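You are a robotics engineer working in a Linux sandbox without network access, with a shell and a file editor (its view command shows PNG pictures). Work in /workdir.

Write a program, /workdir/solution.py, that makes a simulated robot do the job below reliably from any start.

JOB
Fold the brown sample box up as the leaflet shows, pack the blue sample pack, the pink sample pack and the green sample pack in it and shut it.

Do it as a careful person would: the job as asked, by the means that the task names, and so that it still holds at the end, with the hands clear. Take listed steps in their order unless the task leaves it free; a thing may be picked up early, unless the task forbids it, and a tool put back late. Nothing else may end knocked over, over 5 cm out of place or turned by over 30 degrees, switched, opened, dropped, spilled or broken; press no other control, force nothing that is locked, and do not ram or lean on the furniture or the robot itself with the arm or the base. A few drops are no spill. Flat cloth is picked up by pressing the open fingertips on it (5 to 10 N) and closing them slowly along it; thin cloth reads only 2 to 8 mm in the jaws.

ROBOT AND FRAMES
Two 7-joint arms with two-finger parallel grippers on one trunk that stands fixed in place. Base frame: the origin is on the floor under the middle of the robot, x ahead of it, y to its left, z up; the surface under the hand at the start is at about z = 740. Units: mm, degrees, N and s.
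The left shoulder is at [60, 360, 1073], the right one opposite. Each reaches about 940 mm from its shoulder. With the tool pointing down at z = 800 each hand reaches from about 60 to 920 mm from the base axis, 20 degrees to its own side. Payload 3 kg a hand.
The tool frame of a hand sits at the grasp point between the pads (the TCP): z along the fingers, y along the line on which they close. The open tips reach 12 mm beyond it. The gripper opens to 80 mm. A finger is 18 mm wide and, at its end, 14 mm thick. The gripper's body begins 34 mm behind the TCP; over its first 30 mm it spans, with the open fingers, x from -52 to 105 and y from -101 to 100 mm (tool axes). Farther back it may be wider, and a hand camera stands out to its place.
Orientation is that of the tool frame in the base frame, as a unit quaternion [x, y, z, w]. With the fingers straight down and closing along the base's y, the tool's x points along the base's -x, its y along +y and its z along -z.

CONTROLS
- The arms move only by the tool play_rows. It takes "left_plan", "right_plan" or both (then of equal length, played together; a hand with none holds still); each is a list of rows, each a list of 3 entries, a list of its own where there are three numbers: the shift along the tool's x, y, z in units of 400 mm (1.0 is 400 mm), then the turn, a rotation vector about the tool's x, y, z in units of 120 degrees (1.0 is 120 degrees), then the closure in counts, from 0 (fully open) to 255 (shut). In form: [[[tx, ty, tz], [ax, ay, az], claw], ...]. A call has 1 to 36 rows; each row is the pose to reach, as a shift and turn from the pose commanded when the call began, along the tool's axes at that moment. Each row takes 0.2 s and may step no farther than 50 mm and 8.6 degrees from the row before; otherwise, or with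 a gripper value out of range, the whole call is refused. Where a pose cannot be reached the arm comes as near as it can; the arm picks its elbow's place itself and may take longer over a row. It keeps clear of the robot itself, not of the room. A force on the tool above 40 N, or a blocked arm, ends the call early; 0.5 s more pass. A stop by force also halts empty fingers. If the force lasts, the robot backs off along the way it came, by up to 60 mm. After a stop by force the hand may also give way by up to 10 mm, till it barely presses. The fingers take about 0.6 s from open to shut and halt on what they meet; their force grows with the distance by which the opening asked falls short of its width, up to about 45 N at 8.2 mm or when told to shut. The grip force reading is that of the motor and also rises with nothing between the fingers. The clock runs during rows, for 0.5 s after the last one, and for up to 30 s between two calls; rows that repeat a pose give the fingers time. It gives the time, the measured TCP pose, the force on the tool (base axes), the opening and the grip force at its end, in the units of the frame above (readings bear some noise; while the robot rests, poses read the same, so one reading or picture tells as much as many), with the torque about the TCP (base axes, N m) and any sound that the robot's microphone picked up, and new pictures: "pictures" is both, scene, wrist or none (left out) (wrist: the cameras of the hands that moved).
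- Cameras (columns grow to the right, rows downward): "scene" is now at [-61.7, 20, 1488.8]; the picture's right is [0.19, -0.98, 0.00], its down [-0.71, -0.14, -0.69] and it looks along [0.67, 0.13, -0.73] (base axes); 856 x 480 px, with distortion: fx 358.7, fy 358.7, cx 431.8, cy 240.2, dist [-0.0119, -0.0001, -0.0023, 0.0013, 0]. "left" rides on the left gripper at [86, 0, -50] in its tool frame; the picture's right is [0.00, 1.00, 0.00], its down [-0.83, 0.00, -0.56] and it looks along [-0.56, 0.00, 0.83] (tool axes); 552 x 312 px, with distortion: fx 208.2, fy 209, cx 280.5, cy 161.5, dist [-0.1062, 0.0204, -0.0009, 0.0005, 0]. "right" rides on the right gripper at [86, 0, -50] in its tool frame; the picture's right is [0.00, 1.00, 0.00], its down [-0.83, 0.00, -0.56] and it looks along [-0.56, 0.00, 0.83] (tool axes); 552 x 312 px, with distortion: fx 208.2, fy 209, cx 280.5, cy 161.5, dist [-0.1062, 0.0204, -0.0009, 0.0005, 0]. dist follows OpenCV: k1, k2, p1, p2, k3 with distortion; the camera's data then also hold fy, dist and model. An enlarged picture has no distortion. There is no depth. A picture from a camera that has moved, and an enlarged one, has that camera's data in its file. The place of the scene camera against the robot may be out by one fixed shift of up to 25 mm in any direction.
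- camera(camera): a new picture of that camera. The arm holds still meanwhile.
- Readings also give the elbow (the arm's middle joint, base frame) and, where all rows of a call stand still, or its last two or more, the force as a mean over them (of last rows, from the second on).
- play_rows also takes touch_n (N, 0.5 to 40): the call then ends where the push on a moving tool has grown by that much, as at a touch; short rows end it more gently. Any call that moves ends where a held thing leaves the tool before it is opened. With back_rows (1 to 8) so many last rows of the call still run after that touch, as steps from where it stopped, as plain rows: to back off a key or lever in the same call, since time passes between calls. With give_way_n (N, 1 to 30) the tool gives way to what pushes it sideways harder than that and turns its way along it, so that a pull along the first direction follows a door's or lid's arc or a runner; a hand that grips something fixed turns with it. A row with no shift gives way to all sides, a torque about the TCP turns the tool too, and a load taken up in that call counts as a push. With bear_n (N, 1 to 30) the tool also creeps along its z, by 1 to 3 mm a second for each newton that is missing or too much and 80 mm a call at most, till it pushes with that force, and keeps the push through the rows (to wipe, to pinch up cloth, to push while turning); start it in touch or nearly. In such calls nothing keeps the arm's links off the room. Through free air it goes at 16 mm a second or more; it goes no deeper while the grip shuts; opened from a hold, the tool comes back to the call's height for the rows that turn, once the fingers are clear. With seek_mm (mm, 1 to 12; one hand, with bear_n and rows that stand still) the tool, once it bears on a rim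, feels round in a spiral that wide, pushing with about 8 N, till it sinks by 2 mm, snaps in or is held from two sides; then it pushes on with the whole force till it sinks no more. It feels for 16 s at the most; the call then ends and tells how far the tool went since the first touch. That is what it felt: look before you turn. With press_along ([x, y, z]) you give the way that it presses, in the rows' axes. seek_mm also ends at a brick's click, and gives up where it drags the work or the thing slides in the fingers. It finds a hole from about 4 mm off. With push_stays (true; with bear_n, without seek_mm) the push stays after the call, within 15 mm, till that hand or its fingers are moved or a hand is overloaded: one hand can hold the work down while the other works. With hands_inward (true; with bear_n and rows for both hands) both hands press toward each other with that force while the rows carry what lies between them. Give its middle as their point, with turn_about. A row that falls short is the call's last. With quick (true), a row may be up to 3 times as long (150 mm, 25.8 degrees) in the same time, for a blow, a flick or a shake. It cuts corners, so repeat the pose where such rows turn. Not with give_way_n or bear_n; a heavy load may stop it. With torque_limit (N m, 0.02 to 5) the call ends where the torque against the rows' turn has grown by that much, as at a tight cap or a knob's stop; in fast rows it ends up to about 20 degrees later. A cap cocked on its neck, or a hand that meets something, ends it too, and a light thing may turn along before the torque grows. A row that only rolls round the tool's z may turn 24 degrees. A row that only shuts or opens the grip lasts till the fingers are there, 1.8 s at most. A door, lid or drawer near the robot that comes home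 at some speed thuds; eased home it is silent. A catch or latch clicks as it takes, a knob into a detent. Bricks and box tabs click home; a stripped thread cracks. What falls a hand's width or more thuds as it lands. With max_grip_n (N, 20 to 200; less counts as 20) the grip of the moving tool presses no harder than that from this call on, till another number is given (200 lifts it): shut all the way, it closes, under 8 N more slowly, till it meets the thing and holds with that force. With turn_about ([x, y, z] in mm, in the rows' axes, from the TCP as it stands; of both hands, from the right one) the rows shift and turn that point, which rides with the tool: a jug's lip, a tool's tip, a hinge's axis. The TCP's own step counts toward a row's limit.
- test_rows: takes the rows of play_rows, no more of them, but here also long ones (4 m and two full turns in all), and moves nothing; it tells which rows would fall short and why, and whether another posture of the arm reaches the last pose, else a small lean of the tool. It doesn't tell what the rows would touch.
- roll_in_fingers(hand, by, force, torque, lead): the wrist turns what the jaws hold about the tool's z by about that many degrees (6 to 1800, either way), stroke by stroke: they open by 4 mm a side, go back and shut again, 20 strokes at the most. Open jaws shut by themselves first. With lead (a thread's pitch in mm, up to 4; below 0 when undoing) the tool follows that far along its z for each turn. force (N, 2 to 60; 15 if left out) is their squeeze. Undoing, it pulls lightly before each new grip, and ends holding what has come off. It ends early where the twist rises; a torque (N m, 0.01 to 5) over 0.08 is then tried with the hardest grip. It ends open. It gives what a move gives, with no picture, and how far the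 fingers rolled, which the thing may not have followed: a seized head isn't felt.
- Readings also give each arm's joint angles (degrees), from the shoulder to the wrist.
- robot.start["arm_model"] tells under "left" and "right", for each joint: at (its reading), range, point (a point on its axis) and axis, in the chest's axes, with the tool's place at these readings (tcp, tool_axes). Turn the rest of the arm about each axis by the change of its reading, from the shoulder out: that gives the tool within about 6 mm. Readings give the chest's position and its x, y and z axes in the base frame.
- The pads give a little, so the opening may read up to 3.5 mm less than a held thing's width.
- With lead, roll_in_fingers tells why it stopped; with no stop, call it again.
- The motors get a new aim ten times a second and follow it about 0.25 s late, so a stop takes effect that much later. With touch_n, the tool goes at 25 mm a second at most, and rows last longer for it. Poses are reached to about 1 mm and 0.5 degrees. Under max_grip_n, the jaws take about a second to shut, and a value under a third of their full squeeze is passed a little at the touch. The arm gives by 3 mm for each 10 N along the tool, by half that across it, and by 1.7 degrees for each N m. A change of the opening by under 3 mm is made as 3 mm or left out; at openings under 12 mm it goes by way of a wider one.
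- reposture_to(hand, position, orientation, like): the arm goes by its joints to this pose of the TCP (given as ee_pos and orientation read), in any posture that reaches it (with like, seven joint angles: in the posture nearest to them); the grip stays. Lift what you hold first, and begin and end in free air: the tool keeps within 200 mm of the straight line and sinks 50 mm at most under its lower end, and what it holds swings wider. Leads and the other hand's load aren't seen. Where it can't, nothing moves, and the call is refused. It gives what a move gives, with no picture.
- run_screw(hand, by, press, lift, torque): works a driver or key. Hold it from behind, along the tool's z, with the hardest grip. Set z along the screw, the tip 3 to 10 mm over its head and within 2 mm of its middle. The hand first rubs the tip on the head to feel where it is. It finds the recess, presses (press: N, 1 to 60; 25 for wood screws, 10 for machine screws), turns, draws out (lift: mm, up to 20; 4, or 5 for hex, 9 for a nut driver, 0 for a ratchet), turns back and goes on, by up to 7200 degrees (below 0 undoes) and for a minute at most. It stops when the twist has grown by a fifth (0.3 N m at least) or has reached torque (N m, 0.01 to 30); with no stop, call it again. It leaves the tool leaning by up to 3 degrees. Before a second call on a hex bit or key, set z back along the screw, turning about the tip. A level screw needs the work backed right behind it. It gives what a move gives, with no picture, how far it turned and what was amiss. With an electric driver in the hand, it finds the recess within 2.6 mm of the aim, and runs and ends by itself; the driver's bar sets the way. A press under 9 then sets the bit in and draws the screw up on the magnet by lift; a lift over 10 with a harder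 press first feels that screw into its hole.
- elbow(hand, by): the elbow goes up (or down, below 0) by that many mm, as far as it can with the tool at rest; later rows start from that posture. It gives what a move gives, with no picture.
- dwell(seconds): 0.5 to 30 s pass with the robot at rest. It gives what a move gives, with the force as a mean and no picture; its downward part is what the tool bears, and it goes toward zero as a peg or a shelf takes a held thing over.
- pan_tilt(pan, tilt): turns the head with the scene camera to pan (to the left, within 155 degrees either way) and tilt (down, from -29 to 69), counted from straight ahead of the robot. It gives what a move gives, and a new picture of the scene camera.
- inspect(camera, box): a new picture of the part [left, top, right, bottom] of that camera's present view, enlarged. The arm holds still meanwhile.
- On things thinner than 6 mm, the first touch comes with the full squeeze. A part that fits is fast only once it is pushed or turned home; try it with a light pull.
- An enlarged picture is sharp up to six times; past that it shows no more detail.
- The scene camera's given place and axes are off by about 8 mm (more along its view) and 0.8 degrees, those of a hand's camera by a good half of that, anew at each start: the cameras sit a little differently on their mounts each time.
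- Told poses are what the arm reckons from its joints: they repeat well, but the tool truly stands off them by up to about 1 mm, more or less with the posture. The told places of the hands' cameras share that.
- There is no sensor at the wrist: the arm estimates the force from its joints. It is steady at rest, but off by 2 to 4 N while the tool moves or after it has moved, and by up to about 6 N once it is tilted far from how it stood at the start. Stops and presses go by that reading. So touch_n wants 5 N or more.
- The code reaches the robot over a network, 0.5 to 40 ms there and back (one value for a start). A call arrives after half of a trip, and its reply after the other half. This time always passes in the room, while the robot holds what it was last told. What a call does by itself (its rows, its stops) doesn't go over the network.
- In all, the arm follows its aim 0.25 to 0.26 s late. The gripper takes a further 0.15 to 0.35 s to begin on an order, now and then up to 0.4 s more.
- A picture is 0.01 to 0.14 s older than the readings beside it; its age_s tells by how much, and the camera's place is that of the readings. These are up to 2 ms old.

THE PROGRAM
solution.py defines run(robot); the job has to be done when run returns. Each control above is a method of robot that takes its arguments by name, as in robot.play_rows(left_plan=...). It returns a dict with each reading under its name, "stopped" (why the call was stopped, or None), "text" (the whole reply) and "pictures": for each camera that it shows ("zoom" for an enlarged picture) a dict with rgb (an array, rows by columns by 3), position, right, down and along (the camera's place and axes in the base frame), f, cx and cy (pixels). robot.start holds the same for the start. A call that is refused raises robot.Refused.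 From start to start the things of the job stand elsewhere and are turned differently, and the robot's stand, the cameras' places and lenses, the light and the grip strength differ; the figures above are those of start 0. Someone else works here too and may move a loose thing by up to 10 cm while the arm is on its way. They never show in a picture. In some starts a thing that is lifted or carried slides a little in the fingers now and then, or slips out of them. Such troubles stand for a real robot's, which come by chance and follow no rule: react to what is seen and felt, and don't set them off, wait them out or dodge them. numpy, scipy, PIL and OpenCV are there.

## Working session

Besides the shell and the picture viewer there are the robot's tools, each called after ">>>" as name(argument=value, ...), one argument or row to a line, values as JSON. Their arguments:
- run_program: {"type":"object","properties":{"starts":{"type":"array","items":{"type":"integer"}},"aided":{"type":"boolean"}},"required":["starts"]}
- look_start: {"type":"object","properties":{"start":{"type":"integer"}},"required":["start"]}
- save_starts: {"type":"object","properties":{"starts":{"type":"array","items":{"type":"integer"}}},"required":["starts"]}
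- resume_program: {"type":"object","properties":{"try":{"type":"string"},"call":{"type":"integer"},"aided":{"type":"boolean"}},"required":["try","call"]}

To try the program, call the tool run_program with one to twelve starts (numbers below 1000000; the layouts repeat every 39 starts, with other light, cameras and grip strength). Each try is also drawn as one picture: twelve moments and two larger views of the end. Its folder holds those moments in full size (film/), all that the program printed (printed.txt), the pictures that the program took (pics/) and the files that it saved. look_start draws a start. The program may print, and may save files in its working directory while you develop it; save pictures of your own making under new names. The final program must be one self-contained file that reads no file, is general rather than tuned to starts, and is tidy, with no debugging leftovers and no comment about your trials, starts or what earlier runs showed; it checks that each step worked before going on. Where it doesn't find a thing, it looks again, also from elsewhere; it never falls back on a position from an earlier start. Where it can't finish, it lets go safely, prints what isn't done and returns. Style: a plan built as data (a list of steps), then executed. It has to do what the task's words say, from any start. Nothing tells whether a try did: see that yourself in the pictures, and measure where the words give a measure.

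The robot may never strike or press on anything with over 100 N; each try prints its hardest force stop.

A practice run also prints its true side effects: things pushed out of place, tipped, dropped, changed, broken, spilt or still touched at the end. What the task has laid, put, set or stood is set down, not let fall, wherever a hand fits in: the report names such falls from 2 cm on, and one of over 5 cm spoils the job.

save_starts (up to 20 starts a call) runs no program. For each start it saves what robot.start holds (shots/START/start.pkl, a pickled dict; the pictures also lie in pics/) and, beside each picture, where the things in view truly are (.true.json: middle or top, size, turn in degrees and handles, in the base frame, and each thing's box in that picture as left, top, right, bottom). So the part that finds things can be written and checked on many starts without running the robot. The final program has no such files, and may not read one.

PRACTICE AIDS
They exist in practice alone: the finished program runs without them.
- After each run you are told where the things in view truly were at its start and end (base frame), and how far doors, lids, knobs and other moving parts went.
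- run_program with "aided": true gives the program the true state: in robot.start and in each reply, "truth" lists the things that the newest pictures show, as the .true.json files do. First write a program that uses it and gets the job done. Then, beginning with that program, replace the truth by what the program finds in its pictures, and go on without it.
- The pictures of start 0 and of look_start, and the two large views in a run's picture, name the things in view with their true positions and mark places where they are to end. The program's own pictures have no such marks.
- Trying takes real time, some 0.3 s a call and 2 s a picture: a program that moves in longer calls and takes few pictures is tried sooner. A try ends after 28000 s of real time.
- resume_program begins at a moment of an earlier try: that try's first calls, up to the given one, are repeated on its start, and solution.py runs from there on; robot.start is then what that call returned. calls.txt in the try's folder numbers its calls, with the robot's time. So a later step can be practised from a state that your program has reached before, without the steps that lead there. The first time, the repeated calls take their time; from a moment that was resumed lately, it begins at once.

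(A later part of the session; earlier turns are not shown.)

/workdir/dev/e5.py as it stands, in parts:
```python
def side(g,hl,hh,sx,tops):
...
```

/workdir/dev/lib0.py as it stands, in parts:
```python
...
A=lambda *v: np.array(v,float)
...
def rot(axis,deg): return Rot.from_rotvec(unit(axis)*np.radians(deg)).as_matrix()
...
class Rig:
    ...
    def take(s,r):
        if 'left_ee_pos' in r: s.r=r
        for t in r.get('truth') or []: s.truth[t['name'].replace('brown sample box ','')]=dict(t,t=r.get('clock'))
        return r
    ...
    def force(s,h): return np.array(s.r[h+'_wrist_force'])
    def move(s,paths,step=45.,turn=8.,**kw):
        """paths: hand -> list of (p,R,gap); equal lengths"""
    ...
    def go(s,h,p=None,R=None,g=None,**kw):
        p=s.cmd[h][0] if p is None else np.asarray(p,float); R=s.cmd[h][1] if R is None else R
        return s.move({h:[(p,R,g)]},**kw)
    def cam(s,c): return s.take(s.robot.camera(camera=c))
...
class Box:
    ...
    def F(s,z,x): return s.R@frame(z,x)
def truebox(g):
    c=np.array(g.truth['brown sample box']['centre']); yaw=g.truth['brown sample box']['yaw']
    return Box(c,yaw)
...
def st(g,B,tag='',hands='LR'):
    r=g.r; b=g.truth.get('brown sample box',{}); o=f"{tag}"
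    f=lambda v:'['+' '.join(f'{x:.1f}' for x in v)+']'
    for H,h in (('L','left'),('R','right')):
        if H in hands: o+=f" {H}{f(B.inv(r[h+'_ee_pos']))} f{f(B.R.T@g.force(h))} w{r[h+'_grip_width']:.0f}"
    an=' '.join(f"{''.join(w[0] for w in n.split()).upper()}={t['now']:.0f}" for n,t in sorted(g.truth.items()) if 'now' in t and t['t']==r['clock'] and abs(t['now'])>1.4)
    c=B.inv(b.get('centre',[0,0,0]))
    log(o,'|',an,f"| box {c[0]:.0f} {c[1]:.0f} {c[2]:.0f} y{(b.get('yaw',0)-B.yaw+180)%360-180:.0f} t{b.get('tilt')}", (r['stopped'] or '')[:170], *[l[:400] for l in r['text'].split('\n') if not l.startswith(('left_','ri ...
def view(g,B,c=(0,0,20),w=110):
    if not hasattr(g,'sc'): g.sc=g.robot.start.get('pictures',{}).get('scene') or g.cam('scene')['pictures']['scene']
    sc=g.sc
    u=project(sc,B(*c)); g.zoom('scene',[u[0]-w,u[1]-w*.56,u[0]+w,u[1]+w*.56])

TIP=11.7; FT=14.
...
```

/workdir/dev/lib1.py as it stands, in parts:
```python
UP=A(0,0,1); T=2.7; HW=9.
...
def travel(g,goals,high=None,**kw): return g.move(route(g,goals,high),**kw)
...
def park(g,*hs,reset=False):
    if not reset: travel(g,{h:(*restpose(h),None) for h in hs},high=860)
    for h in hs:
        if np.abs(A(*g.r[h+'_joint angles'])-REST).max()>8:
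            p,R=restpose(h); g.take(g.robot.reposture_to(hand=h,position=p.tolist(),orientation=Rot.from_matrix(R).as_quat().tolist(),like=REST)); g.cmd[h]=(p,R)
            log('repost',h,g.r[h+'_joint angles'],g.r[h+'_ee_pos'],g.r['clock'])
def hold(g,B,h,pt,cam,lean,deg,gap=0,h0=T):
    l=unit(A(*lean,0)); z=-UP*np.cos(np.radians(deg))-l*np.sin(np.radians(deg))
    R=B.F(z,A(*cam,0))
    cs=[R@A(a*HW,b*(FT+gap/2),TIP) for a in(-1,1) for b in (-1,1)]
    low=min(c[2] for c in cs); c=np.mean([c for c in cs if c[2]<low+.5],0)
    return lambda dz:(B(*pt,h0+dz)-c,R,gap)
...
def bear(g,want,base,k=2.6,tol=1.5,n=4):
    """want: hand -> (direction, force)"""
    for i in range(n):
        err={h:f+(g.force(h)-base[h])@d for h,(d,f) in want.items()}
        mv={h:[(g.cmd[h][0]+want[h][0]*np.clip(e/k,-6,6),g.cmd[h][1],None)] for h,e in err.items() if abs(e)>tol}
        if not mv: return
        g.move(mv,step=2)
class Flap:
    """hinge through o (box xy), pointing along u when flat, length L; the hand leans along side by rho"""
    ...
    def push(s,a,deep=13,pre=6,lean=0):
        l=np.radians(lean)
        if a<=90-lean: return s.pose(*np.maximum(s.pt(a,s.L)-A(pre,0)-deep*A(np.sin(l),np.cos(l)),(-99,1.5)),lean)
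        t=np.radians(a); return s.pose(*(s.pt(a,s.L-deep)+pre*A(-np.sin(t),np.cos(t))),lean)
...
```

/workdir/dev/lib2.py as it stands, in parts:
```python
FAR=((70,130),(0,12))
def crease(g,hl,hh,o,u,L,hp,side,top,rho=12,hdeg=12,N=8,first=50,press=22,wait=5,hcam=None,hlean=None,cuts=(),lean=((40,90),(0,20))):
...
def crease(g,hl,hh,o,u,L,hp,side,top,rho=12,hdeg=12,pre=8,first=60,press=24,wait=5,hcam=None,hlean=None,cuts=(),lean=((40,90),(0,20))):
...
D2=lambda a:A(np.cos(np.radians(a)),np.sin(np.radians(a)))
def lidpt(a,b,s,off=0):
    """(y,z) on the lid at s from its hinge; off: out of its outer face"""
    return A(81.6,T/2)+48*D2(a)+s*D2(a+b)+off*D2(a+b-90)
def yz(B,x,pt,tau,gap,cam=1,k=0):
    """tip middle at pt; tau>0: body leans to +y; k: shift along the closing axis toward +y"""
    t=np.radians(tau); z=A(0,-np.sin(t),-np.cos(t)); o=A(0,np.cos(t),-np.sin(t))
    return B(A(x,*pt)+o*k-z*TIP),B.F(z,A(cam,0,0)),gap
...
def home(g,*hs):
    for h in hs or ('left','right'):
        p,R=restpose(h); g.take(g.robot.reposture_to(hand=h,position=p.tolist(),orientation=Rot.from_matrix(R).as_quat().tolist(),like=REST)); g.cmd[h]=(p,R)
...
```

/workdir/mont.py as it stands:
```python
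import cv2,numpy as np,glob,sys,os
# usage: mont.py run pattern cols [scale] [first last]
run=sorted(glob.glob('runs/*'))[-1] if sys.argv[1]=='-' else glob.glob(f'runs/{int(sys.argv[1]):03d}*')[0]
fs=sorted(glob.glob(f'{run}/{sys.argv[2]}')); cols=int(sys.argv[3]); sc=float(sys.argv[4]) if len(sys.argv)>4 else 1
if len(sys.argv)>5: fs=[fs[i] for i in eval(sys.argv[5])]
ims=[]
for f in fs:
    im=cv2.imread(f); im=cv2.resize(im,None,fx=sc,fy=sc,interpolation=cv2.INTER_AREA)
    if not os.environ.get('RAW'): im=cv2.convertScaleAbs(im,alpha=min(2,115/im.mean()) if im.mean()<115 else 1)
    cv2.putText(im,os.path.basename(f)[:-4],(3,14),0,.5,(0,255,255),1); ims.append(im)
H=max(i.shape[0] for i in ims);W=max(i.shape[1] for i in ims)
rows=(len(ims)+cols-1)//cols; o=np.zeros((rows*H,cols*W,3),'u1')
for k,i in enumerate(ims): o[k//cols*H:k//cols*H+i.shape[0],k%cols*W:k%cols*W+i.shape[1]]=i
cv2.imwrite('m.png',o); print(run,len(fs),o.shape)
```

```bash
cd /workdir; ls runs/045_start30/pics; python3 mont.py - 'pics/*zoom.png' 1 1
```

```text
248_scene.json
248_scene.png
251_scene.json
251_scene.png
266_scene.json
266_scene.png
270_scene.json
270_scene.png
272_scene.json
272_scene.png
274_scene.json
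274_scene.png
277_scene.json
277_scene.png
278_zoom.json
278_zoom.png
runs/045_start30 1 (479, 856, 3)
```

View /workdir/m.png

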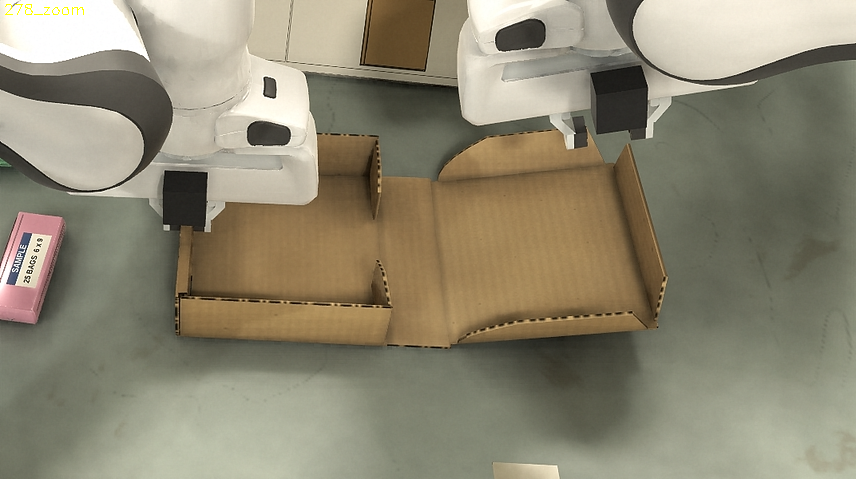

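```bash
cd /workdir; cat >> dev/lib2.py <<'E'
def poke(B,x,pt,tau,gap=0,cam=1,k=1):
    """closing axis along x. tau>0: body leans to +y. cam=1: camera on the -y/upper side. k=1: pt is the tip's -y/upper corner"""
    t=np.radians(tau); z=A(0,-np.sin(t),-np.cos(t)); o=A(0,-np.cos(t),np.sin(t))
    return B(A(x,*pt)-o*k*HW-z*TIP),B.F(z,o*cam),gap
E
cat > dev/e26.py <<'E'
def run(robot):
    g=Rig(robot); home(g,'right'); g.gap['left']=0; g.cam('scene'); B=truebox(g); st(g,B)
    P=lambda a,b,tau,s=130,off=T/2:poke(B,0,lidpt(a,b,s,off),tau)
    travel(g,{'right':poke(B,0,(310,18),40)},high=850)
    g.move({'right':[poke(B,0,(262,16),40)]},step=10); st(g,B,'under')
    for top in (30,60,92):
        g.move({'right':[P(a,0,40,135) for a in np.linspace(max(top-30,8),top,6)]},step=20); g.cam('left'); st(g,B,f'a{top}','R')
    g.take(g.robot.dwell(seconds=3)); view(g,B,(0,60,90),120)
    g.move({'right':[P(a,0,40,135) for a in np.linspace(90,30,6)]},step=30); g.cam('scene'); st(g,B,'back')
    g.move({'left':[yz(B,0,(-78.2,28),0,30,-1)]*3+[yz(B,0,(-78.2,90),0,30,-1)]})
    home(g,'left')
    W=lambda dz:poke(B,0,(-83,51+dz),-30,0,1,-.6)
    travel(g,{'left':W(8)},high=860); base={'left':g.force('left')}
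    g.move({'left':[W(-2)]},step=3); bear(g,{'left':(-UP,10)},base); g.cam('scene'); st(g,B,'hold'); view(g,B,(0,60,90),120)
    g.move({'right':[P(a,0,40,130) for a in np.linspace(40,90,6)]},step=30)
    for b0,b1 in ((0,40),(40,65),(65,75),(75,85),(85,91)):
        g.move({'right':[P(90,b,np.interp(b,(0,90),(45,15)),120) for b in np.linspace(b0,b1,5)[1:]]},step=15); g.cam('scene'); st(g,B,f'b{b1}')
        if b1 in (65,75,91): view(g,B,(0,0,50),80)
    g.take(g.robot.dwell(seconds=5))
    g.move({'right':[P(90,b,15,120) for b in np.linspace(88,40,8)]},step=15); g.cam('scene'); st(g,B,'let go'); view(g,B,(0,0,50),80)
E
./mk e26
```

```text
(no output)
```

>>> resume_program(
  try="045_start30",
  call=224,
  aided=true,
)

```text
start 30: the program ran to its end; ended at 585 s after 40 calls; force stops 5, the hardest at 66 N; side effects: sample box roll is still touched; sample box lid is still touched; picture: runs/046_start30/film.png
truly, at the start (base frame, mm): brown sample box middle [572.0, -144.0, 741.0], turned 167.0 degrees; blue sample pack middle [436.0, 266.0, 749.0], turned 95.0 degrees; brown sample box inside top [572.0, -146.0, 743.0], turned 167.0 degrees; pink sample pack middle [534.0, 167.0, 749.0], turned -6.0 degrees; green sample pack middle [673.0, 184.0, 749.0], turned -93.0 degrees; brown sample box right side middle [459.0, -119.0, 741.0], turned to 0.0 degrees (shut 90.0, open 0.0); brown sample box back wall middle [549.0, -248.0, 741.0], turned to -0.0 degrees (shut 90.0, open 0.0); brown sample box right back ear middle [436.0, -221.0, 741.0], turned to 0.0 degrees (shut 90.0, open 0.0); brown sample box front wall middle [596.0, -41.0, 741.0], turned to -0.0 degrees (shut 90.0, open 0.0); brown sample box right front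 ear middle [483.0, -14.0, 741.0], turned to -0.0 degrees (shut 90.0, open 0.0); brown sample box left side middle [685.0, -170.0, 741.0], turned to 0.0 degrees (shut 90.0, open 0.0); brown sample box wall top middle [602.0, -15.0, 741.0], turned to -0.0 degrees (shut 90.0, open 0.0); brown sample box left back ear middle [662.0, -273.0, 741.0], turned to 0.0 degrees (shut 90.0, open 0.0); brown sample box lid middle [527.0, -346.0, 741.0], turned to 0.0 degrees (shut 90.0, open 0.0); brown sample box right lid wing middle [423.0, -325.0, 741.0], turned to 0.0 degrees (shut 90.0, open 0.0); brown sample box inner wall middle [608.0, 12.0, 741.0], turned to 0.0 degrees (shut 90.0, open 0.0)
truly, at the end (base frame, mm): brown sample box middle [580.0, -26.0, 742.0], turned -179.0 degrees; blue sample pack middle [436.0, 266.0, 749.0], turned 95.0 degrees; brown sample box inside top [580.0, -27.0, 743.0], turned -179.0 degrees; pink sample pack middle [534.0, 167.0, 749.0], turned -6.0 degrees; green sample pack middle [673.0, 184.0, 749.0], turned -93.0 degrees; brown sample box wall top middle [578.0, 53.0, 790.0], turned to 79.6 degrees (shut 90.0, open 0.0); brown sample box front wall middle [578.0, 56.0, 766.0], turned to 89.7 degrees (shut 90.0, open 0.0); brown sample box inner wall middle [578.0, 49.0, 767.0], turned to 99.4 degrees (shut 90.0, open 0.0); brown sample box lid middle [580.0, -54.0, 846.0], turned to 41.7 degrees (shut 90.0, open 0.0); brown sample box lid flap middle [579.0, 14.0, 891.0], turned to 80.6 degrees (shut 90.0, open 0.0); brown sample box right front ear middle [515.0, 51.0, 766.0], turned to 90.1 degrees (shut 90.0, open 0.0); brown sample box right lid wing middle [485.0, -43.0, 837.0], turned to 64.1 degrees (shut 90.0, open 0.0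); brown sample box right side middle [487.0, -28.0, 766.0], turned to 88.6 degrees (shut 90.0, open 0.0); brown sample box left side middle [672.0, -23.0, 766.0], turned to 88.5 degrees (shut 90.0, open 0.0); brown sample box back wall middle [582.0, -107.0, 766.0], turned to 91.0 degrees (shut 90.0, open 0.0); brown sample box right back ear middle [516.0, -100.0, 766.0], turned to 101.7 degrees (shut 90.0, open 0.0)
truly, parts that move: brown sample box right side turns from 90 (shut) to 0 (open) degrees: 0 at the start, 0 to 89.2 on the way, 88.6 at the end; brown sample box back wall turns from 90 (shut) to 0 (open) degrees: -0 at the start, -0.1 to 91 on the way, 91 at the end; brown sample box right back ear turns from 90 (shut) to 0 (open) degrees: 0 at the start, 0 to 101.7 on the way, 101.7 at the end; brown sample box front wall turns from 90 (shut) to 0 (open) degrees: -0 at the start, -0 to 90.5 on the way, 89.7 at the end; brown sample box right front ear turns from 90 (shut) to 0 (open) degrees: -0 at the start, -0 to 90.4 on the way, 90.1 at the end; brown sample box left side turns from 90 (shut) to 0 (open) degrees: 0 at the start, 0 to 88.9 on the way, 88.5 at the end; brown sample box wall top turns from 90 (shut) to 0 (open) degrees: -0 at the start, -0 to 83.5 on the way, 79.6 at the end; brown sample box left back ear turns from 90 (shut) to 0 (open) degrees: 0 at the start, 0 to 93.4 on the way, 93.4 at the end
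```

```bash
cd /workdir; ./L | sed -E 's/ (IW|LS|RS|WT|RFE|LFE|FW)=[-0-9]+//g'; tail -2 runs/046*/calls.txt; python3 mont.py - 'pics/*zoom.png' 2 .8
```

```text
 L[0.1 -77.8 39.9] f[-1.0 2.0 -1.8] w9 R[99.9 460.0 190.4] f[0.8 -0.6 -0.5] w30 |  | box 0 0 2 y0 t0 
under L[-0.0 -78.1 40.0] f[-1.6 -1.1 -1.9] w9 R[0.0 276.6 19.5] f[-0.3 2.7 -3.2] w0 | LBE=90 LLW=76 L=14 LF=81 RBE=95 RLW=71 | box 0 0 2 y0 t0 
a30 R[0.1 255.5 94.7] f[2.3 3.1 -3.3] w0 |  | box 0 0 3 y0 t1 
a60 R[-0.1 189.4 162.0] f[1.9 3.6 -4.6] w0 |  | box 0 0 4 y0 t1 
a92 R[0.0 91.4 187.8] f[1.3 3.2 -3.4] w0 |  | box 0 0 2 y0 t1 
back L[0.1 -78.0 40.0] f[-2.5 -1.3 -1.6] w9 R[0.0 254.8 94.9] f[2.7 3.0 -2.3] w0 |  | box 0 0 2 y0 t0 
hold L[-0.1 -93.8 57.2] f[-0.1 -0.4 7.8] w0 R[0.0 254.9 95.2] f[2.3 1.6 -2.9] w0 |  | box 0 0 1 y0 t0 
b40 L[-0.3 -93.8 57.1] f[-1.5 0.8 7.3] w0 R[0.4 19.5 147.8] f[0.2 0.8 -1.7] w0 |  | box 0 0 2 y0 t0 
b65 L[-2.0 -98.1 57.8] f[1.5 0.8 2.5] w0 R[-5.3 9.1 145.7] f[0.3 5.5 2.8] w0 |  | box -3 -4 3 y1 t1 stopped in row 4 (right hand): the force on the tool passed its limit at 66 N (the readings are from after the stop); the commanded pose is now the measured one
b75 L[-3.5 -99.3 59.3] f[-0.7 -0.8 0.2] w0 R[-7.9 8.5 143.4] f[-0.9 5.6 0.1] w0 |  | box -5 -9 1 y0 t0 stopped in row 3 (right hand): the force on the tool passed its limit at 54 N (the readings are from after the stop); the commanded pose is now the measured 
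b85 L[-4.9 -101.5 60.0] f[-0.3 -0.3 1.4] w0 R[-10.3 5.2 142.8] f[2.5 4.9 4.0] w0 |  | box -7 -12 1 y1 t0 stopped in row 3 (right hand): the force on the tool passed its limit at 48 N (the readings are from after the stop); the commanded pose is now the measure
b91 L[-5.6 -102.3 60.0] f[1.1 -2.1 2.0] w0 R[-11.0 3.6 142.8] f[2.2 3.5 5.2] w0 |  | box -8 -13 1 y1 t0 stopped in row 3 (right hand): the force on the tool passed its limit at 56 N (the readings are from after the stop); the commanded pose is now the measured
let go L[-6.5 -103.3 60.2] f[0.3 -3.7 -2.0] w0 R[-12.9 1.9 142.7] f[3.5 9.8 12.6] w0 |  | box -10 -14 2 y1 t0 stopped in row 3 (right hand): the force on the tool passed its limit at 50 N (the readings are from after the stop); the commanded pose is now the me
263 584.5 s camera
264 584.6 s inspect
runs/046_start30 6 (1149, 1370, 3)
```

View /workdir/m.png

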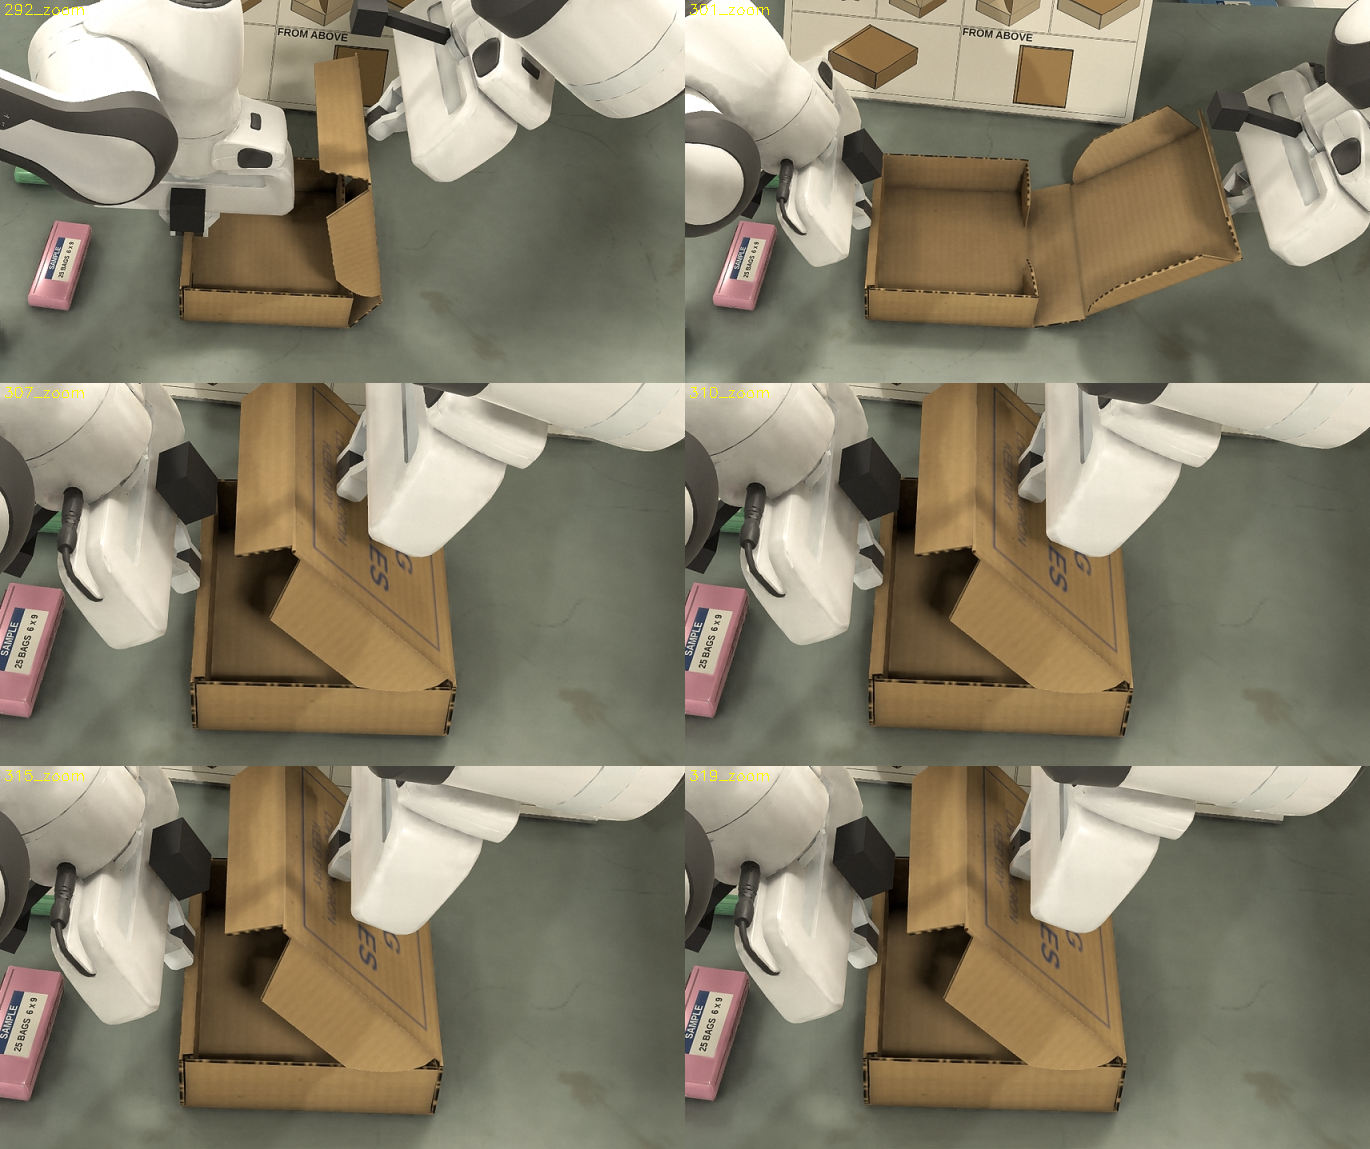

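```bash
cd /workdir; cat >> dev/lib2.py <<'E'
def recrease(g,hl,hh,o,u,L,hp,side,a0,top,rho=12,hdeg=12,lean=((40,90),(0,20))):
    B=truebox(g); u=A(*u); side=A(*side)
    H=hold(g,B,hh,hp,-u,-side,hdeg); F=Flap(B,o,u,L,side,rho); P=lambda a,pre=2:F.push(a,pre=pre,lean=np.interp(a,*lean))
    travel(g,{hh:H(6),hl:P(a0,-6)},high=850); base={hh:g.force(hh)}
    g.move({hh:[H(-8)]},step=4); bear(g,{hh:(-UP,22)},base)
    g.move({hl:[P(a) for a in [*range(a0,top,5),top]]}); g.take(g.robot.dwell(seconds=3)); st(g,B,'top')
    back=[P(a,0) for a in np.linspace(top,top*.5,6)]
    g.move({hl:back+[(back[-1][0]+UP*50,back[-1][1],0)],hh:[(*g.cmd[hh],0)]*6+[H(70)]}); st(g,B,'off','')
E
cat > dev/e27.py <<'E'
def run(robot):
    g=Rig(robot); home(g); g.cam('scene'); B=truebox(g); st(g,B)
    recrease(g,'left','right',(87,188),(1,0),39.5,(-45,265),(0,-1),60,160)
    recrease(g,'right','left',(-87,250),(-1,0),39.5,(35,170),(0,1),60,156,lean=FAR)
    park(g,'left','right'); g.cam('scene'); st(g,B)
    crease(g,'right','left',(0,282.6),(0,1),39.4,(0,170),(1,0),172,rho=0,hlean=(0,-1),hdeg=12,lean=((40,90),(0,15)),pre=7)
    park(g,'left','right'); g.cam('scene'); B=truebox(g); st(g,B,'flap')
    G=lambda t,gap=0,up=0:yz(B,0,A(-81.6,0)+(rot((0,0,1),t)@A(3.4,28+up,0))[:2],-t,gap,-1)
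    travel(g,{'left':G(0,30),'right':poke(B,0,(310,16),40)},high=850)
    g.move({'left':[G(0)]}); g.move({'left':[G(9,0,1)]}); st(g,B,'tilt')
    g.move({'right':[poke(B,0,(262,16),40)]},step=10); st(g,B,'under')
    g.move({'left':[G(0)]}); st(g,B,'level')
    P=lambda a,b,tau,s=130,off=T/2:poke(B,0,lidpt(a,b,s,off),tau)
    g.move({'right':[P(a,0,40,135) for a in np.linspace(8,95,15)]},step=20); g.take(g.robot.dwell(seconds=3)); view(g,B,(0,60,90),120); st(g,B,'up')
    g.move({'right':[P(a,0,40,135) for a in np.linspace(90,30,6)]+[poke(B,0,(330,110),40)]},step=30)
    g.move({'left':[G(0,30)]*3+[G(0,30,60)]})
    home(g); g.cam('scene'); st(g,B,'rest'); view(g,B,(0,60,90),120)
    W=lambda dz:poke(B,0,(-83,51+dz),-30,0,1,-.6)
    travel(g,{'left':W(8),'right':P(25,0,40,135)},high=900); base={'left':g.force('left')}
    g.move({'left':[W(-2)]},step=3); bear(g,{'left':(-UP,10)},base); g.cam('scene'); st(g,B,'hold')
    g.move({'right':[P(a,0,40,130) for a in np.linspace(40,90,6)]},step=30)
    for b0,b1 in ((0,35),(35,65),(65,75),(75,85),(85,91)):
        r=g.move({'right':[P(90,b,np.interp(b,(0,90),(45,15)),120) for b in np.linspace(b0,b1,5)[1:]]},step=15,touch_n=20); st(g,B,f'b{b1}')
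        if b1 in (65,75,91) or r['stopped']: view(g,B,(0,0,50),80)
        if r['stopped']: break
    g.take(g.robot.dwell(seconds=5))
    g.move({'right':[P(90,b,15,120) for b in np.linspace(b1-3,30,8)]},step=15); home(g); g.cam('scene'); st(g,B,'let go'); view(g,B,(0,0,50),80)
E
./mk e27
```

```text
(no output)
```

>>> resume_program(
  try="043_start30",
  call=196,
  aided=true,
)

```text
start 30: the program ran to its end; ended at 640 s after 69 calls; force stops 0; side effects: none; picture: runs/047_start30/film.png
truly, at the start (base frame, mm): brown sample box middle [572.0, -144.0, 741.0], turned 167.0 degrees; blue sample pack middle [436.0, 266.0, 749.0], turned 95.0 degrees; brown sample box inside top [572.0, -146.0, 743.0], turned 167.0 degrees; pink sample pack middle [534.0, 167.0, 749.0], turned -6.0 degrees; green sample pack middle [673.0, 184.0, 749.0], turned -93.0 degrees; brown sample box right side middle [459.0, -119.0, 741.0], turned to 0.0 degrees (shut 90.0, open 0.0); brown sample box back wall middle [549.0, -248.0, 741.0], turned to -0.0 degrees (shut 90.0, open 0.0); brown sample box right back ear middle [436.0, -221.0, 741.0], turned to 0.0 degrees (shut 90.0, open 0.0); brown sample box front wall middle [596.0, -41.0, 741.0], turned to -0.0 degrees (shut 90.0, open 0.0); brown sample box right front ear middle [483.0, -14.0, 741.0], turned to -0.0 degrees (shut 90.0, open 0.0); brown sample box left side middle [685.0, -170.0, 741.0], turned to 0.0 degrees (shut 90.0, open 0.0); brown sample box wall top middle [602.0, -15.0, 741.0], turned to -0.0 degrees (shut 90.0, open 0.0); brown sample box left back ear middle [662.0, -273.0, 741.0], turned to 0.0 degrees (shut 90.0, open 0.0); brown sample box lid middle [527.0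, -346.0, 741.0], turned to 0.0 degrees (shut 90.0, open 0.0); brown sample box right lid wing middle [423.0, -325.0, 741.0], turned to 0.0 degrees (shut 90.0, open 0.0); brown sample box inner wall middle [608.0, 12.0, 741.0], turned to 0.0 degrees (shut 90.0, open 0.0)
truly, at the end (base frame, mm): brown sample box middle [570.0, -37.0, 741.0], turned -180.0 degrees; blue sample pack middle [436.0, 266.0, 749.0], turned 95.0 degrees; brown sample box inside top [570.0, -39.0, 743.0], turned -180.0 degrees; pink sample pack middle [534.0, 167.0, 749.0], turned -6.0 degrees; green sample pack middle [673.0, 184.0, 749.0], turned -93.0 degrees; brown sample box lid middle [570.0, -132.0, 854.0], turned to 50.8 degrees (shut 90.0, open 0.0); brown sample box right lid wing middle [483.0, -113.0, 853.0], turned to 89.8 degrees (shut 90.0, open 0.0); brown sample box lid flap middle [570.0, -97.0, 922.0], turned to 97.6 degrees (shut 90.0, open 0.0); brown sample box back wall middle [571.0, -134.0, 760.0], turned to 51.7 degrees (shut 90.0, open 0.0); brown sample box right back ear middle [506.0, -116.0, 766.0], turned to 88.4 degrees (shut 90.0, open 0.0); brown sample box left lid wing middle [657.0, -113.0, 853.0], turned to 90.4 degrees (shut 90.0, open 0.0); brown sample box left back ear middle [635.0, -116.0, 766.0], turned to 88.0 degrees (shut 90.0, open 0.0)
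truly, parts that move: brown sample box right side turns from 90 (shut) to 0 (open) degrees: 0 at the start, 0 to 89.2 on the way, 89 at the end; brown sample box back wall turns from 90 (shut) to 0 (open) degrees: -0 at the start, -0.1 to 90.5 on the way, 51.7 at the end; brown sample box right back ear turns from 90 (shut) to 0 (open) degrees: 0 at the start, 0 to 99.4 on the way, 88.4 at the end; brown sample box front wall turns from 90 (shut) to 0 (open) degrees: -0 at the start, -0 to 89.7 on the way, 89.5 at the end; brown sample box right front ear turns from 90 (shut) to 0 (open) degrees: -0 at the start, -0 to 89.6 on the way, 89.6 at the end; brown sample box left side turns from 90 (shut) to 0 (open) degrees: 0 at the start, 0 to 89 on the way, 88.9 at the end; brown sample box wall top turns from 90 (shut) to 0 (open) degrees: -0 at the start, -0 to 83.5 on the way, 81.8 at the end; brown sample box left back ear turns from 90 (shut) to 0 (open) degrees: 0 at the start, 0 to 90.1 on the way, 88 at the end
```

```bash
cd /workdir; ./L | sed -E 's/ (IW|LS|RS|WT|RFE|LFE|FW)=[-0-9]+//g'; tail -2 runs/047*/calls.txt; python3 mont.py - 'pics/*zoom.png' 2 .7
```

```text
 L[100.2 -539.9 190.0] f[1.6 1.3 -2.0] w30 R[99.9 460.0 190.0] f[0.6 1.1 0.5] w0 |  | box 0 0 2 y0 t0 
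top L[78.5 195.4 21.9] f[0.4 -1.8 1.1] w0 R[-46.0 253.0 15.3] f[5.4 3.0 20.6] w0 | LBE=90 LLW=76 RBE=95 RLW=157 | box 0 0 2 y0 t0 
off | LBE=90 LLW=76 RBE=95 RLW=90 | box 0 0 2 y0 t0 
top L[35.0 182.9 15.1] f[3.5 -2.1 19.9] w0 R[-77.7 242.8 25.1] f[-1.9 2.2 3.9] w0 | LBE=90 LLW=156 RBE=99 RLW=90 | box -1 1 2 y0 t0 
off | LBE=90 LLW=90 RBE=96 RLW=90 | box -1 1 2 y0 t0 
 L[100.2 -540.9 189.9] f[-0.4 2.1 -1.5] w0 R[100.3 460.2 190.4] f[-0.6 1.3 1.2] w0 |  | box -1 1 2 y0 t0 
down R[-9.8 340.9 12.4] f[3.5 0.8 7.8] w0 | LBE=90 LLW=90 RBE=95 RLW=90 | box 0 0 1 y0 t0 
touch 0.7000000000000228
slide R[-9.5 335.3 12.6] f[-0.6 2.1 1.3] w0 | LBE=90 LLW=90 RBE=95 RLW=90 | box 0 0 2 y0 t0 
in L[-1.0 176.5 15.8] f[5.8 -6.0 22.5] w0 R[-9.5 334.2 12.2] f[0.2 13.2 2.3] w0 | LBE=90 LLW=90 RBE=95 RLW=90 | box 0 0 2 y0 t0 
first R[-10.1 317.2 44.4] f[3.4 10.7 6.2] w0 | LBE=90 LLW=90 LF=55 RBE=95 RLW=90 | box 0 0 2 y0 t0 
again R[-9.6 341.2 15.0] f[0.5 -0.1 -0.7] w0 | LBE=90 LLW=90 LF=24 RBE=95 RLW=90 | box 0 0 2 y0 t0 
top L[-1.6 176.8 16.0] f[5.1 -4.9 21.9] w0 R[-10.4 273.2 17.8] f[3.9 2.8 13.9] w0 | LBE=90 LLW=90 LF=166 RBE=95 RLW=90 | box 0 0 2 y0 t0 
off | LBE=90 LLW=90 LF=98 RBE=95 RLW=90 | box 0 0 2 y0 t0 
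flap L[101.3 -541.6 189.8] f[-0.5 -0.2 -0.4] w0 R[101.0 459.8 189.8] f[1.6 0.4 -1.1] w0 |  | box 0 0 2 y0 t0 
tilt L[0.3 -84.7 41.2] f[-1.2 2.5 -2.8] w9 R[0.4 325.0 19.8] f[0.7 2.0 -1.6] w0 | LBE=90 LLW=90 LF=98 RBE=95 RLW=90 | box -1 -2 15 y0 t9 
under L[0.2 -84.3 41.3] f[-1.1 2.6 -2.7] w9 R[0.8 276.9 19.6] f[-1.1 3.5 -3.5] w0 | LBE=90 LLW=90 LF=98 RBE=95 RLW=90 | box -1 -1 15 y0 t8 
level L[0.1 -78.2 40.1] f[2.4 -0.4 0.9] w9 R[0.8 277.3 19.7] f[-0.8 3.8 -3.6] w0 | LBE=90 LLW=90 L=6 LF=98 RBE=95 RLW=90 | box -1 -0 2 y0 t0 
up L[0.4 -78.2 40.4] f[-2.0 -0.2 -2.0] w9 R[0.2 82.4 187.7] f[0.9 3.7 -4.0] w0 |  | box 0 0 2 y0 t0 
rest L[101.4 -541.0 190.4] f[-0.5 -0.8 -2.6] w30 R[101.3 459.2 190.1] f[0.9 -0.2 -0.6] w0 |  | box -1 -0 1 y0 t0 
hold L[0.0 -93.2 57.4] f[2.1 0.4 8.4] w0 R[0.3 262.7 80.8] f[-1.4 0.9 -3.1] w0 |  | box -1 -0 1 y0 t0 
b35 L[-0.5 -93.6 57.4] f[0.1 -0.1 8.6] w0 R[0.1 28.1 152.3] f[0.4 3.5 -1.8] w0 | BW=90 LLW=90 L=34 LF=98 RBE=95 RLW=90 | box -1 1 3 y0 t1 
b65 L[-0.5 -93.3 57.4] f[0.8 -0.1 8.0] w0 R[-0.1 -13.0 107.8] f[1.4 1.5 0.5] w0 | BW=90 LLW=90 L=65 LF=98 RBE=95 RLW=90 | box -1 1 2 y0 t0 
b75 L[-0.4 -93.3 57.4] f[-0.5 0.2 7.4] w0 R[-0.1 -21.5 89.5] f[-0.7 3.9 -0.8] w0 | BW=90 LLW=90 L=76 LF=98 RLW=90 | box -1 1 2 y0 t0 
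b85 L[-0.4 -93.4 57.2] f[-0.8 -0.8 6.3] w0 R[-1.5 -25.8 74.2] f[1.4 3.9 6.9] w0 | BW=90 LLW=90 L=85 LF=98 RLW=90 | box -1 1 2 y0 t0 
b91 L[-0.5 -94.3 56.6] f[-0.2 -0.8 -3.5] w0 R[-3.4 -28.0 73.4] f[0.1 2.1 0.9] w0 | BW=90 LLW=90 L=85 LF=98 RLW=90 | box -2 2 1 y0 t0 stopped in row 4 (right hand): the force on the tool changed by as much as was asked (hand
let go L[101.2 -540.7 190.2] f[0.4 0.6 -2.0] w0 R[100.5 459.4 189.5] f[-1.5 0.5 0.7] w0 |  | box 1 -4 1 y0 t0 
264 640.1 s camera
265 640.2 s inspect
runs/047_start30 6 (1005, 1198, 3)
```

View /workdir/m.png

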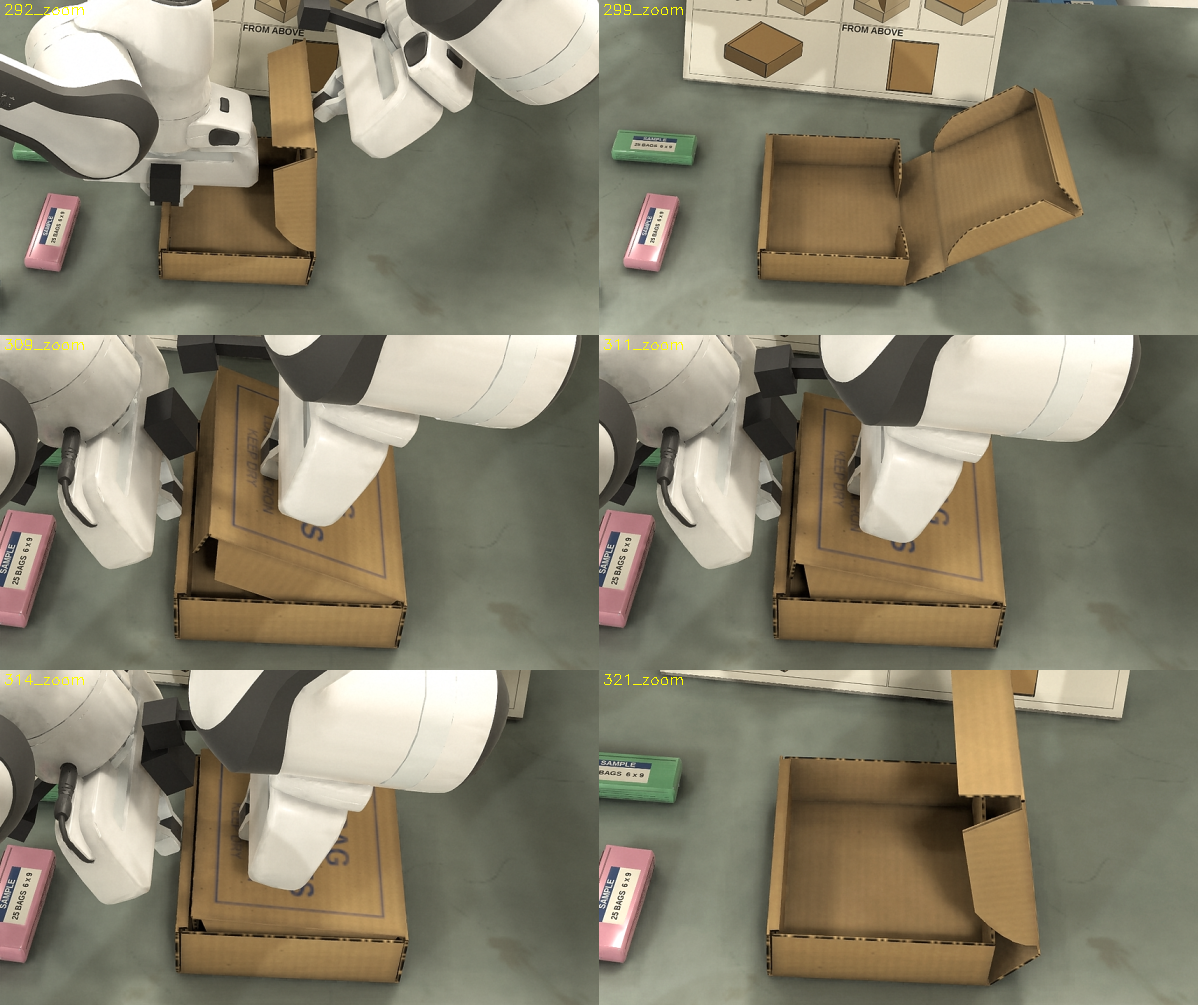

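```bash
cd /workdir; tail -18 runs/047*/calls.txt | head -12; cat > dev/e28.py <<'E'
def run(robot):
    g=Rig(robot); g.cam('scene'); B=truebox(g); st(g,B); g.gap={'left':0,'right':0}
    g.go('left',g.cmd['left'][0]+A(0,40,30)); home(g,'left')
    P=lambda a,b,tau,s=130,off=T/2:poke(B,0,lidpt(a,b,s,off),tau)
    for b in (80,85,88,90,92,94):
        r=g.move({'right':[P(90,b,15,120)]},step=4); g.cam('scene'); st(g,B,f'b{b}','R')
    view(g,B,(0,0,50),80)
    for b in (90,88,85,80,70):
        r=g.move({'right':[P(90,b,15,120)]},step=4); g.cam('scene'); st(g,B,f'b{b}','R')
    g.move({'right':[P(90,b,15,120) for b in np.linspace(60,30,4)]},step=15); home(g); g.cam('scene'); st(g,B,'let go'); view(g,B,(0,0,50),80)
E
./mk e28
```

```text
248 607.0 s play_rows
249 607.8 s play_rows
250 607.8 s camera
251 610.7 s play_rows
252 615.1 s play_rows
253 618.1 s play_rows
254 618.1 s inspect
255 619.5 s play_rows
256 619.5 s inspect
257 620.9 s play_rows
258 622.5 s play_rows
259 622.5 s inspect
```

>>> resume_program(
  try="047_start30",
  call=256,
  aided=true,
)

```text
start 30: the program ran to its end; ended at 644 s after 32 calls; force stops 0; side effects: none; picture: runs/048_start30/film.png
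truly, at the start (base frame, mm): brown sample box middle [572.0, -144.0, 741.0], turned 167.0 degrees; blue sample pack middle [436.0, 266.0, 749.0], turned 95.0 degrees; brown sample box inside top [572.0, -146.0, 743.0], turned 167.0 degrees; pink sample pack middle [534.0, 167.0, 749.0], turned -6.0 degrees; green sample pack middle [673.0, 184.0, 749.0], turned -93.0 degrees; brown sample box right side middle [459.0, -119.0, 741.0], turned to 0.0 degrees (shut 90.0, open 0.0); brown sample box back wall middle [549.0, -248.0, 741.0], turned to -0.0 degrees (shut 90.0, open 0.0); brown sample box right back ear middle [436.0, -221.0, 741.0], turned to 0.0 degrees (shut 90.0, open 0.0); brown sample box front wall middle [596.0, -41.0, 741.0], turned to -0.0 degrees (shut 90.0, open 0.0); brown sample box right front ear middle [483.0, -14.0, 741.0], turned to -0.0 degrees (shut 90.0, open 0.0); brown sample box left side middle [685.0, -170.0, 741.0], turned to 0.0 degrees (shut 90.0, open 0.0); brown sample box wall top middle [602.0, -15.0, 741.0], turned to -0.0 degrees (shut 90.0, open 0.0); brown sample box left back ear middle [662.0, -273.0, 741.0], turned to 0.0 degrees (shut 90.0, open 0.0); brown sample box lid middle [527.0, -346.0, 741.0], turned to 0.0 degrees (shut 90.0, open 0.0); brown sample box right lid wing middle [423.0, -325.0, 741.0], turned to 0.0 degrees (shut 90.0, open 0.0); brown sample box inner wall middle [608.0, 12.0, 741.0], turned to 0.0 degrees (shut 90.0, open 0.0)
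truly, at the end (base frame, mm): brown sample box middle [573.0, -37.0, 741.0], turned -180.0 degrees; blue sample pack middle [436.0, 266.0, 749.0], turned 95.0 degrees; brown sample box inside top [573.0, -39.0, 743.0], turned -180.0 degrees; pink sample pack middle [534.0, 167.0, 749.0], turned -6.0 degrees; green sample pack middle [673.0, 184.0, 749.0], turned -93.0 degrees; brown sample box lid middle [573.0, -123.0, 852.0], turned to 55.9 degrees (shut 90.0, open 0.0); brown sample box right lid wing middle [486.0, -104.0, 849.0], turned to 89.8 degrees (shut 90.0, open 0.0); brown sample box back wall middle [573.0, -133.0, 761.0], turned to 52.9 degrees (shut 90.0, open 0.0); brown sample box right back ear middle [509.0, -116.0, 766.0], turned to 89.2 degrees (shut 90.0, open 0.0); brown sample box lid flap middle [573.0, -80.0, 916.0], turned to 97.6 degrees (shut 90.0, open 0.0); brown sample box left lid wing middle [660.0, -104.0, 849.0], turned to 90.3 degrees (shut 90.0, open 0.0)
truly, parts that move: brown sample box right side turns from 90 (shut) to 0 (open) degrees: 0 at the start, 0 to 89.7 on the way, 89.7 at the end; brown sample box back wall turns from 90 (shut) to 0 (open) degrees: -0 at the start, -0.1 to 90.6 on the way, 52.9 at the end; brown sample box right back ear turns from 90 (shut) to 0 (open) degrees: 0 at the start, 0 to 99.4 on the way, 89.2 at the end; brown sample box front wall turns from 90 (shut) to 0 (open) degrees: -0 at the start, -0 to 89.7 on the way, 89.5 at the end; brown sample box right front ear turns from 90 (shut) to 0 (open) degrees: -0 at the start, -0 to 89.6 on the way, 89.6 at the end; brown sample box left side turns from 90 (shut) to 0 (open) degrees: 0 at the start, 0 to 89.5 on the way, 89.4 at the end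; brown sample box wall top turns from 90 (shut) to 0 (open) degrees: -0 at the start, -0 to 83.5 on the way, 81.9 at the end; brown sample box left back ear turns from 90 (shut) to 0 (open) degrees: 0 at the start, 0 to 90.1 on the way, 88.2 at the end
```

```bash
cd /workdir; ./L | sed -E 's/ (IW|LS|RS|WT|RFE|LFE|FW)=[-0-9]+//g'; tail -2 runs/048*/calls.txt; python3 mont.py - 'pics/*zoom.png' 2 .7
```

```text
 L[0.6 -94.3 57.5] f[-0.4 0.6 7.5] w0 R[0.7 -22.5 89.3] f[-0.8 3.6 -0.8] w0 |  | box 0 0 2 y0 t0  5.32 times; it has an f, cx and cy of its own
b80 R[-0.1 -24.7 80.5] f[-1.1 3.4 -1.2] w0 |  | box -1 -1 1 y0 t0 
b85 R[-0.4 -26.1 69.9] f[0.2 3.6 0.4] w0 |  | box -1 -1 1 y0 t0 
b88 R[-0.4 -26.2 64.1] f[0.3 2.2 0.4] w0 |  | box -1 -1 1 y0 t0 
b90 R[-0.3 -26.3 60.5] f[0.0 1.8 1.2] w0 |  | box -1 -1 1 y0 t0 
b92 R[-0.3 -26.4 60.3] f[3.2 3.3 9.6] w0 |  | box -1 -1 1 y0 t0 
b94 R[-0.3 -26.4 60.1] f[6.2 4.9 18.1] w0 |  | box -1 -1 1 y0 t0 
b90 R[-0.4 -26.4 60.4] f[0.5 2.1 2.0] w0 |  | box -1 -1 1 y0 t0 
b88 R[-0.2 -26.6 63.9] f[-0.2 0.9 -1.8] w0 |  | box -1 -2 1 y0 t0 
b85 R[-0.6 -26.4 70.1] f[-0.1 1.3 -2.4] w0 |  | box -1 -2 1 y0 t0 
b80 R[-0.1 -24.7 80.7] f[0.3 1.7 -2.2] w0 |  | box -1 -3 1 y0 t0 
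b70 R[-0.1 -19.1 100.1] f[-0.2 1.6 -1.2] w0 |  | box -1 -3 1 y0 t0 
let go L[102.2 -541.6 189.9] f[-1.6 1.3 -0.7] w0 R[101.3 458.3 189.8] f[1.0 0.2 -0.3] w0 |  | box -1 -5 1 y0 t0 
287 643.8 s camera
288 643.9 s inspect
runs/048_start30 3 (670, 1198, 3)
```

View /workdir/m.png

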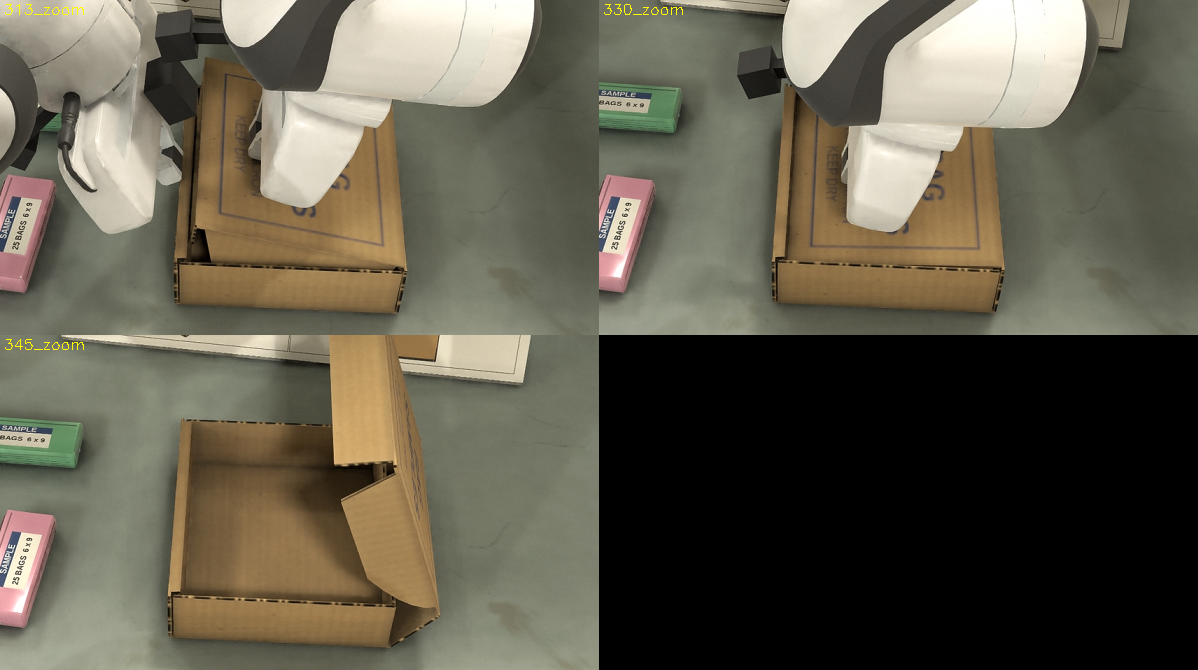

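```bash
cd /workdir; grep -n camera runs/047*/calls.txt | tail -7; cat >> dev/lib2.py <<'E'
def flappt(a,b,c,r,off=T/2): return lidpt(a,b,153)+r*D2(a+b+c)+off*D2(a+b+c-90)
E
cat > dev/e29.py <<'E'
def run(robot):
    g=Rig(robot); home(g); g.cam('scene'); B=truebox(g); st(g,B)
    crease(g,'right','left',(0,282.6),(0,1),39.4,(0,170),(1,0),104,rho=0,hlean=(0,-1),hdeg=12,lean=((40,90),(0,15)),pre=7,wait=.5)
    park(g,'left','right'); g.cam('scene'); B=truebox(g); st(g,B,'flap')
    G=lambda t,gap=0,up=0:yz(B,0,A(-81.6,0)+(rot((0,0,1),t)@A(3.4,28+up,0))[:2],-t,gap,-1)
    travel(g,{'left':G(0,30),'right':poke(B,0,(335,16),40)},high=850)
    g.move({'left':[G(0)]}); g.move({'left':[G(10,0,1)]}); st(g,B,'tilt')
    g.move({'right':[poke(B,0,(262,16),40)]},step=10); st(g,B,'under')
    g.move({'left':[G(0)]}); st(g,B,'level')
    P=lambda a,b,tau,s=130,off=T/2:poke(B,0,lidpt(a,b,s,off),tau)
    g.move({'right':[P(a,0,40,135) for a in np.linspace(8,95,15)]},step=20); g.take(g.robot.dwell(seconds=3)); view(g,B,(0,60,90),120); st(g,B,'up')
    g.move({'right':[P(a,0,40,135) for a in np.linspace(90,30,6)]+[poke(B,0,(350,110),40)]},step=30)
    g.move({'left':[G(0,30)]*3+[G(0,30,60)]})
    home(g); g.cam('scene'); st(g,B,'rest'); view(g,B,(0,60,90),120)
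E
./mk e29
```

```text
196:196 480.2 s camera
199:199 481.8 s camera
216:216 524.0 s camera
229:229 562.0 s camera
243:243 596.1 s camera
250:250 607.8 s camera
264:264 640.1 s camera
```

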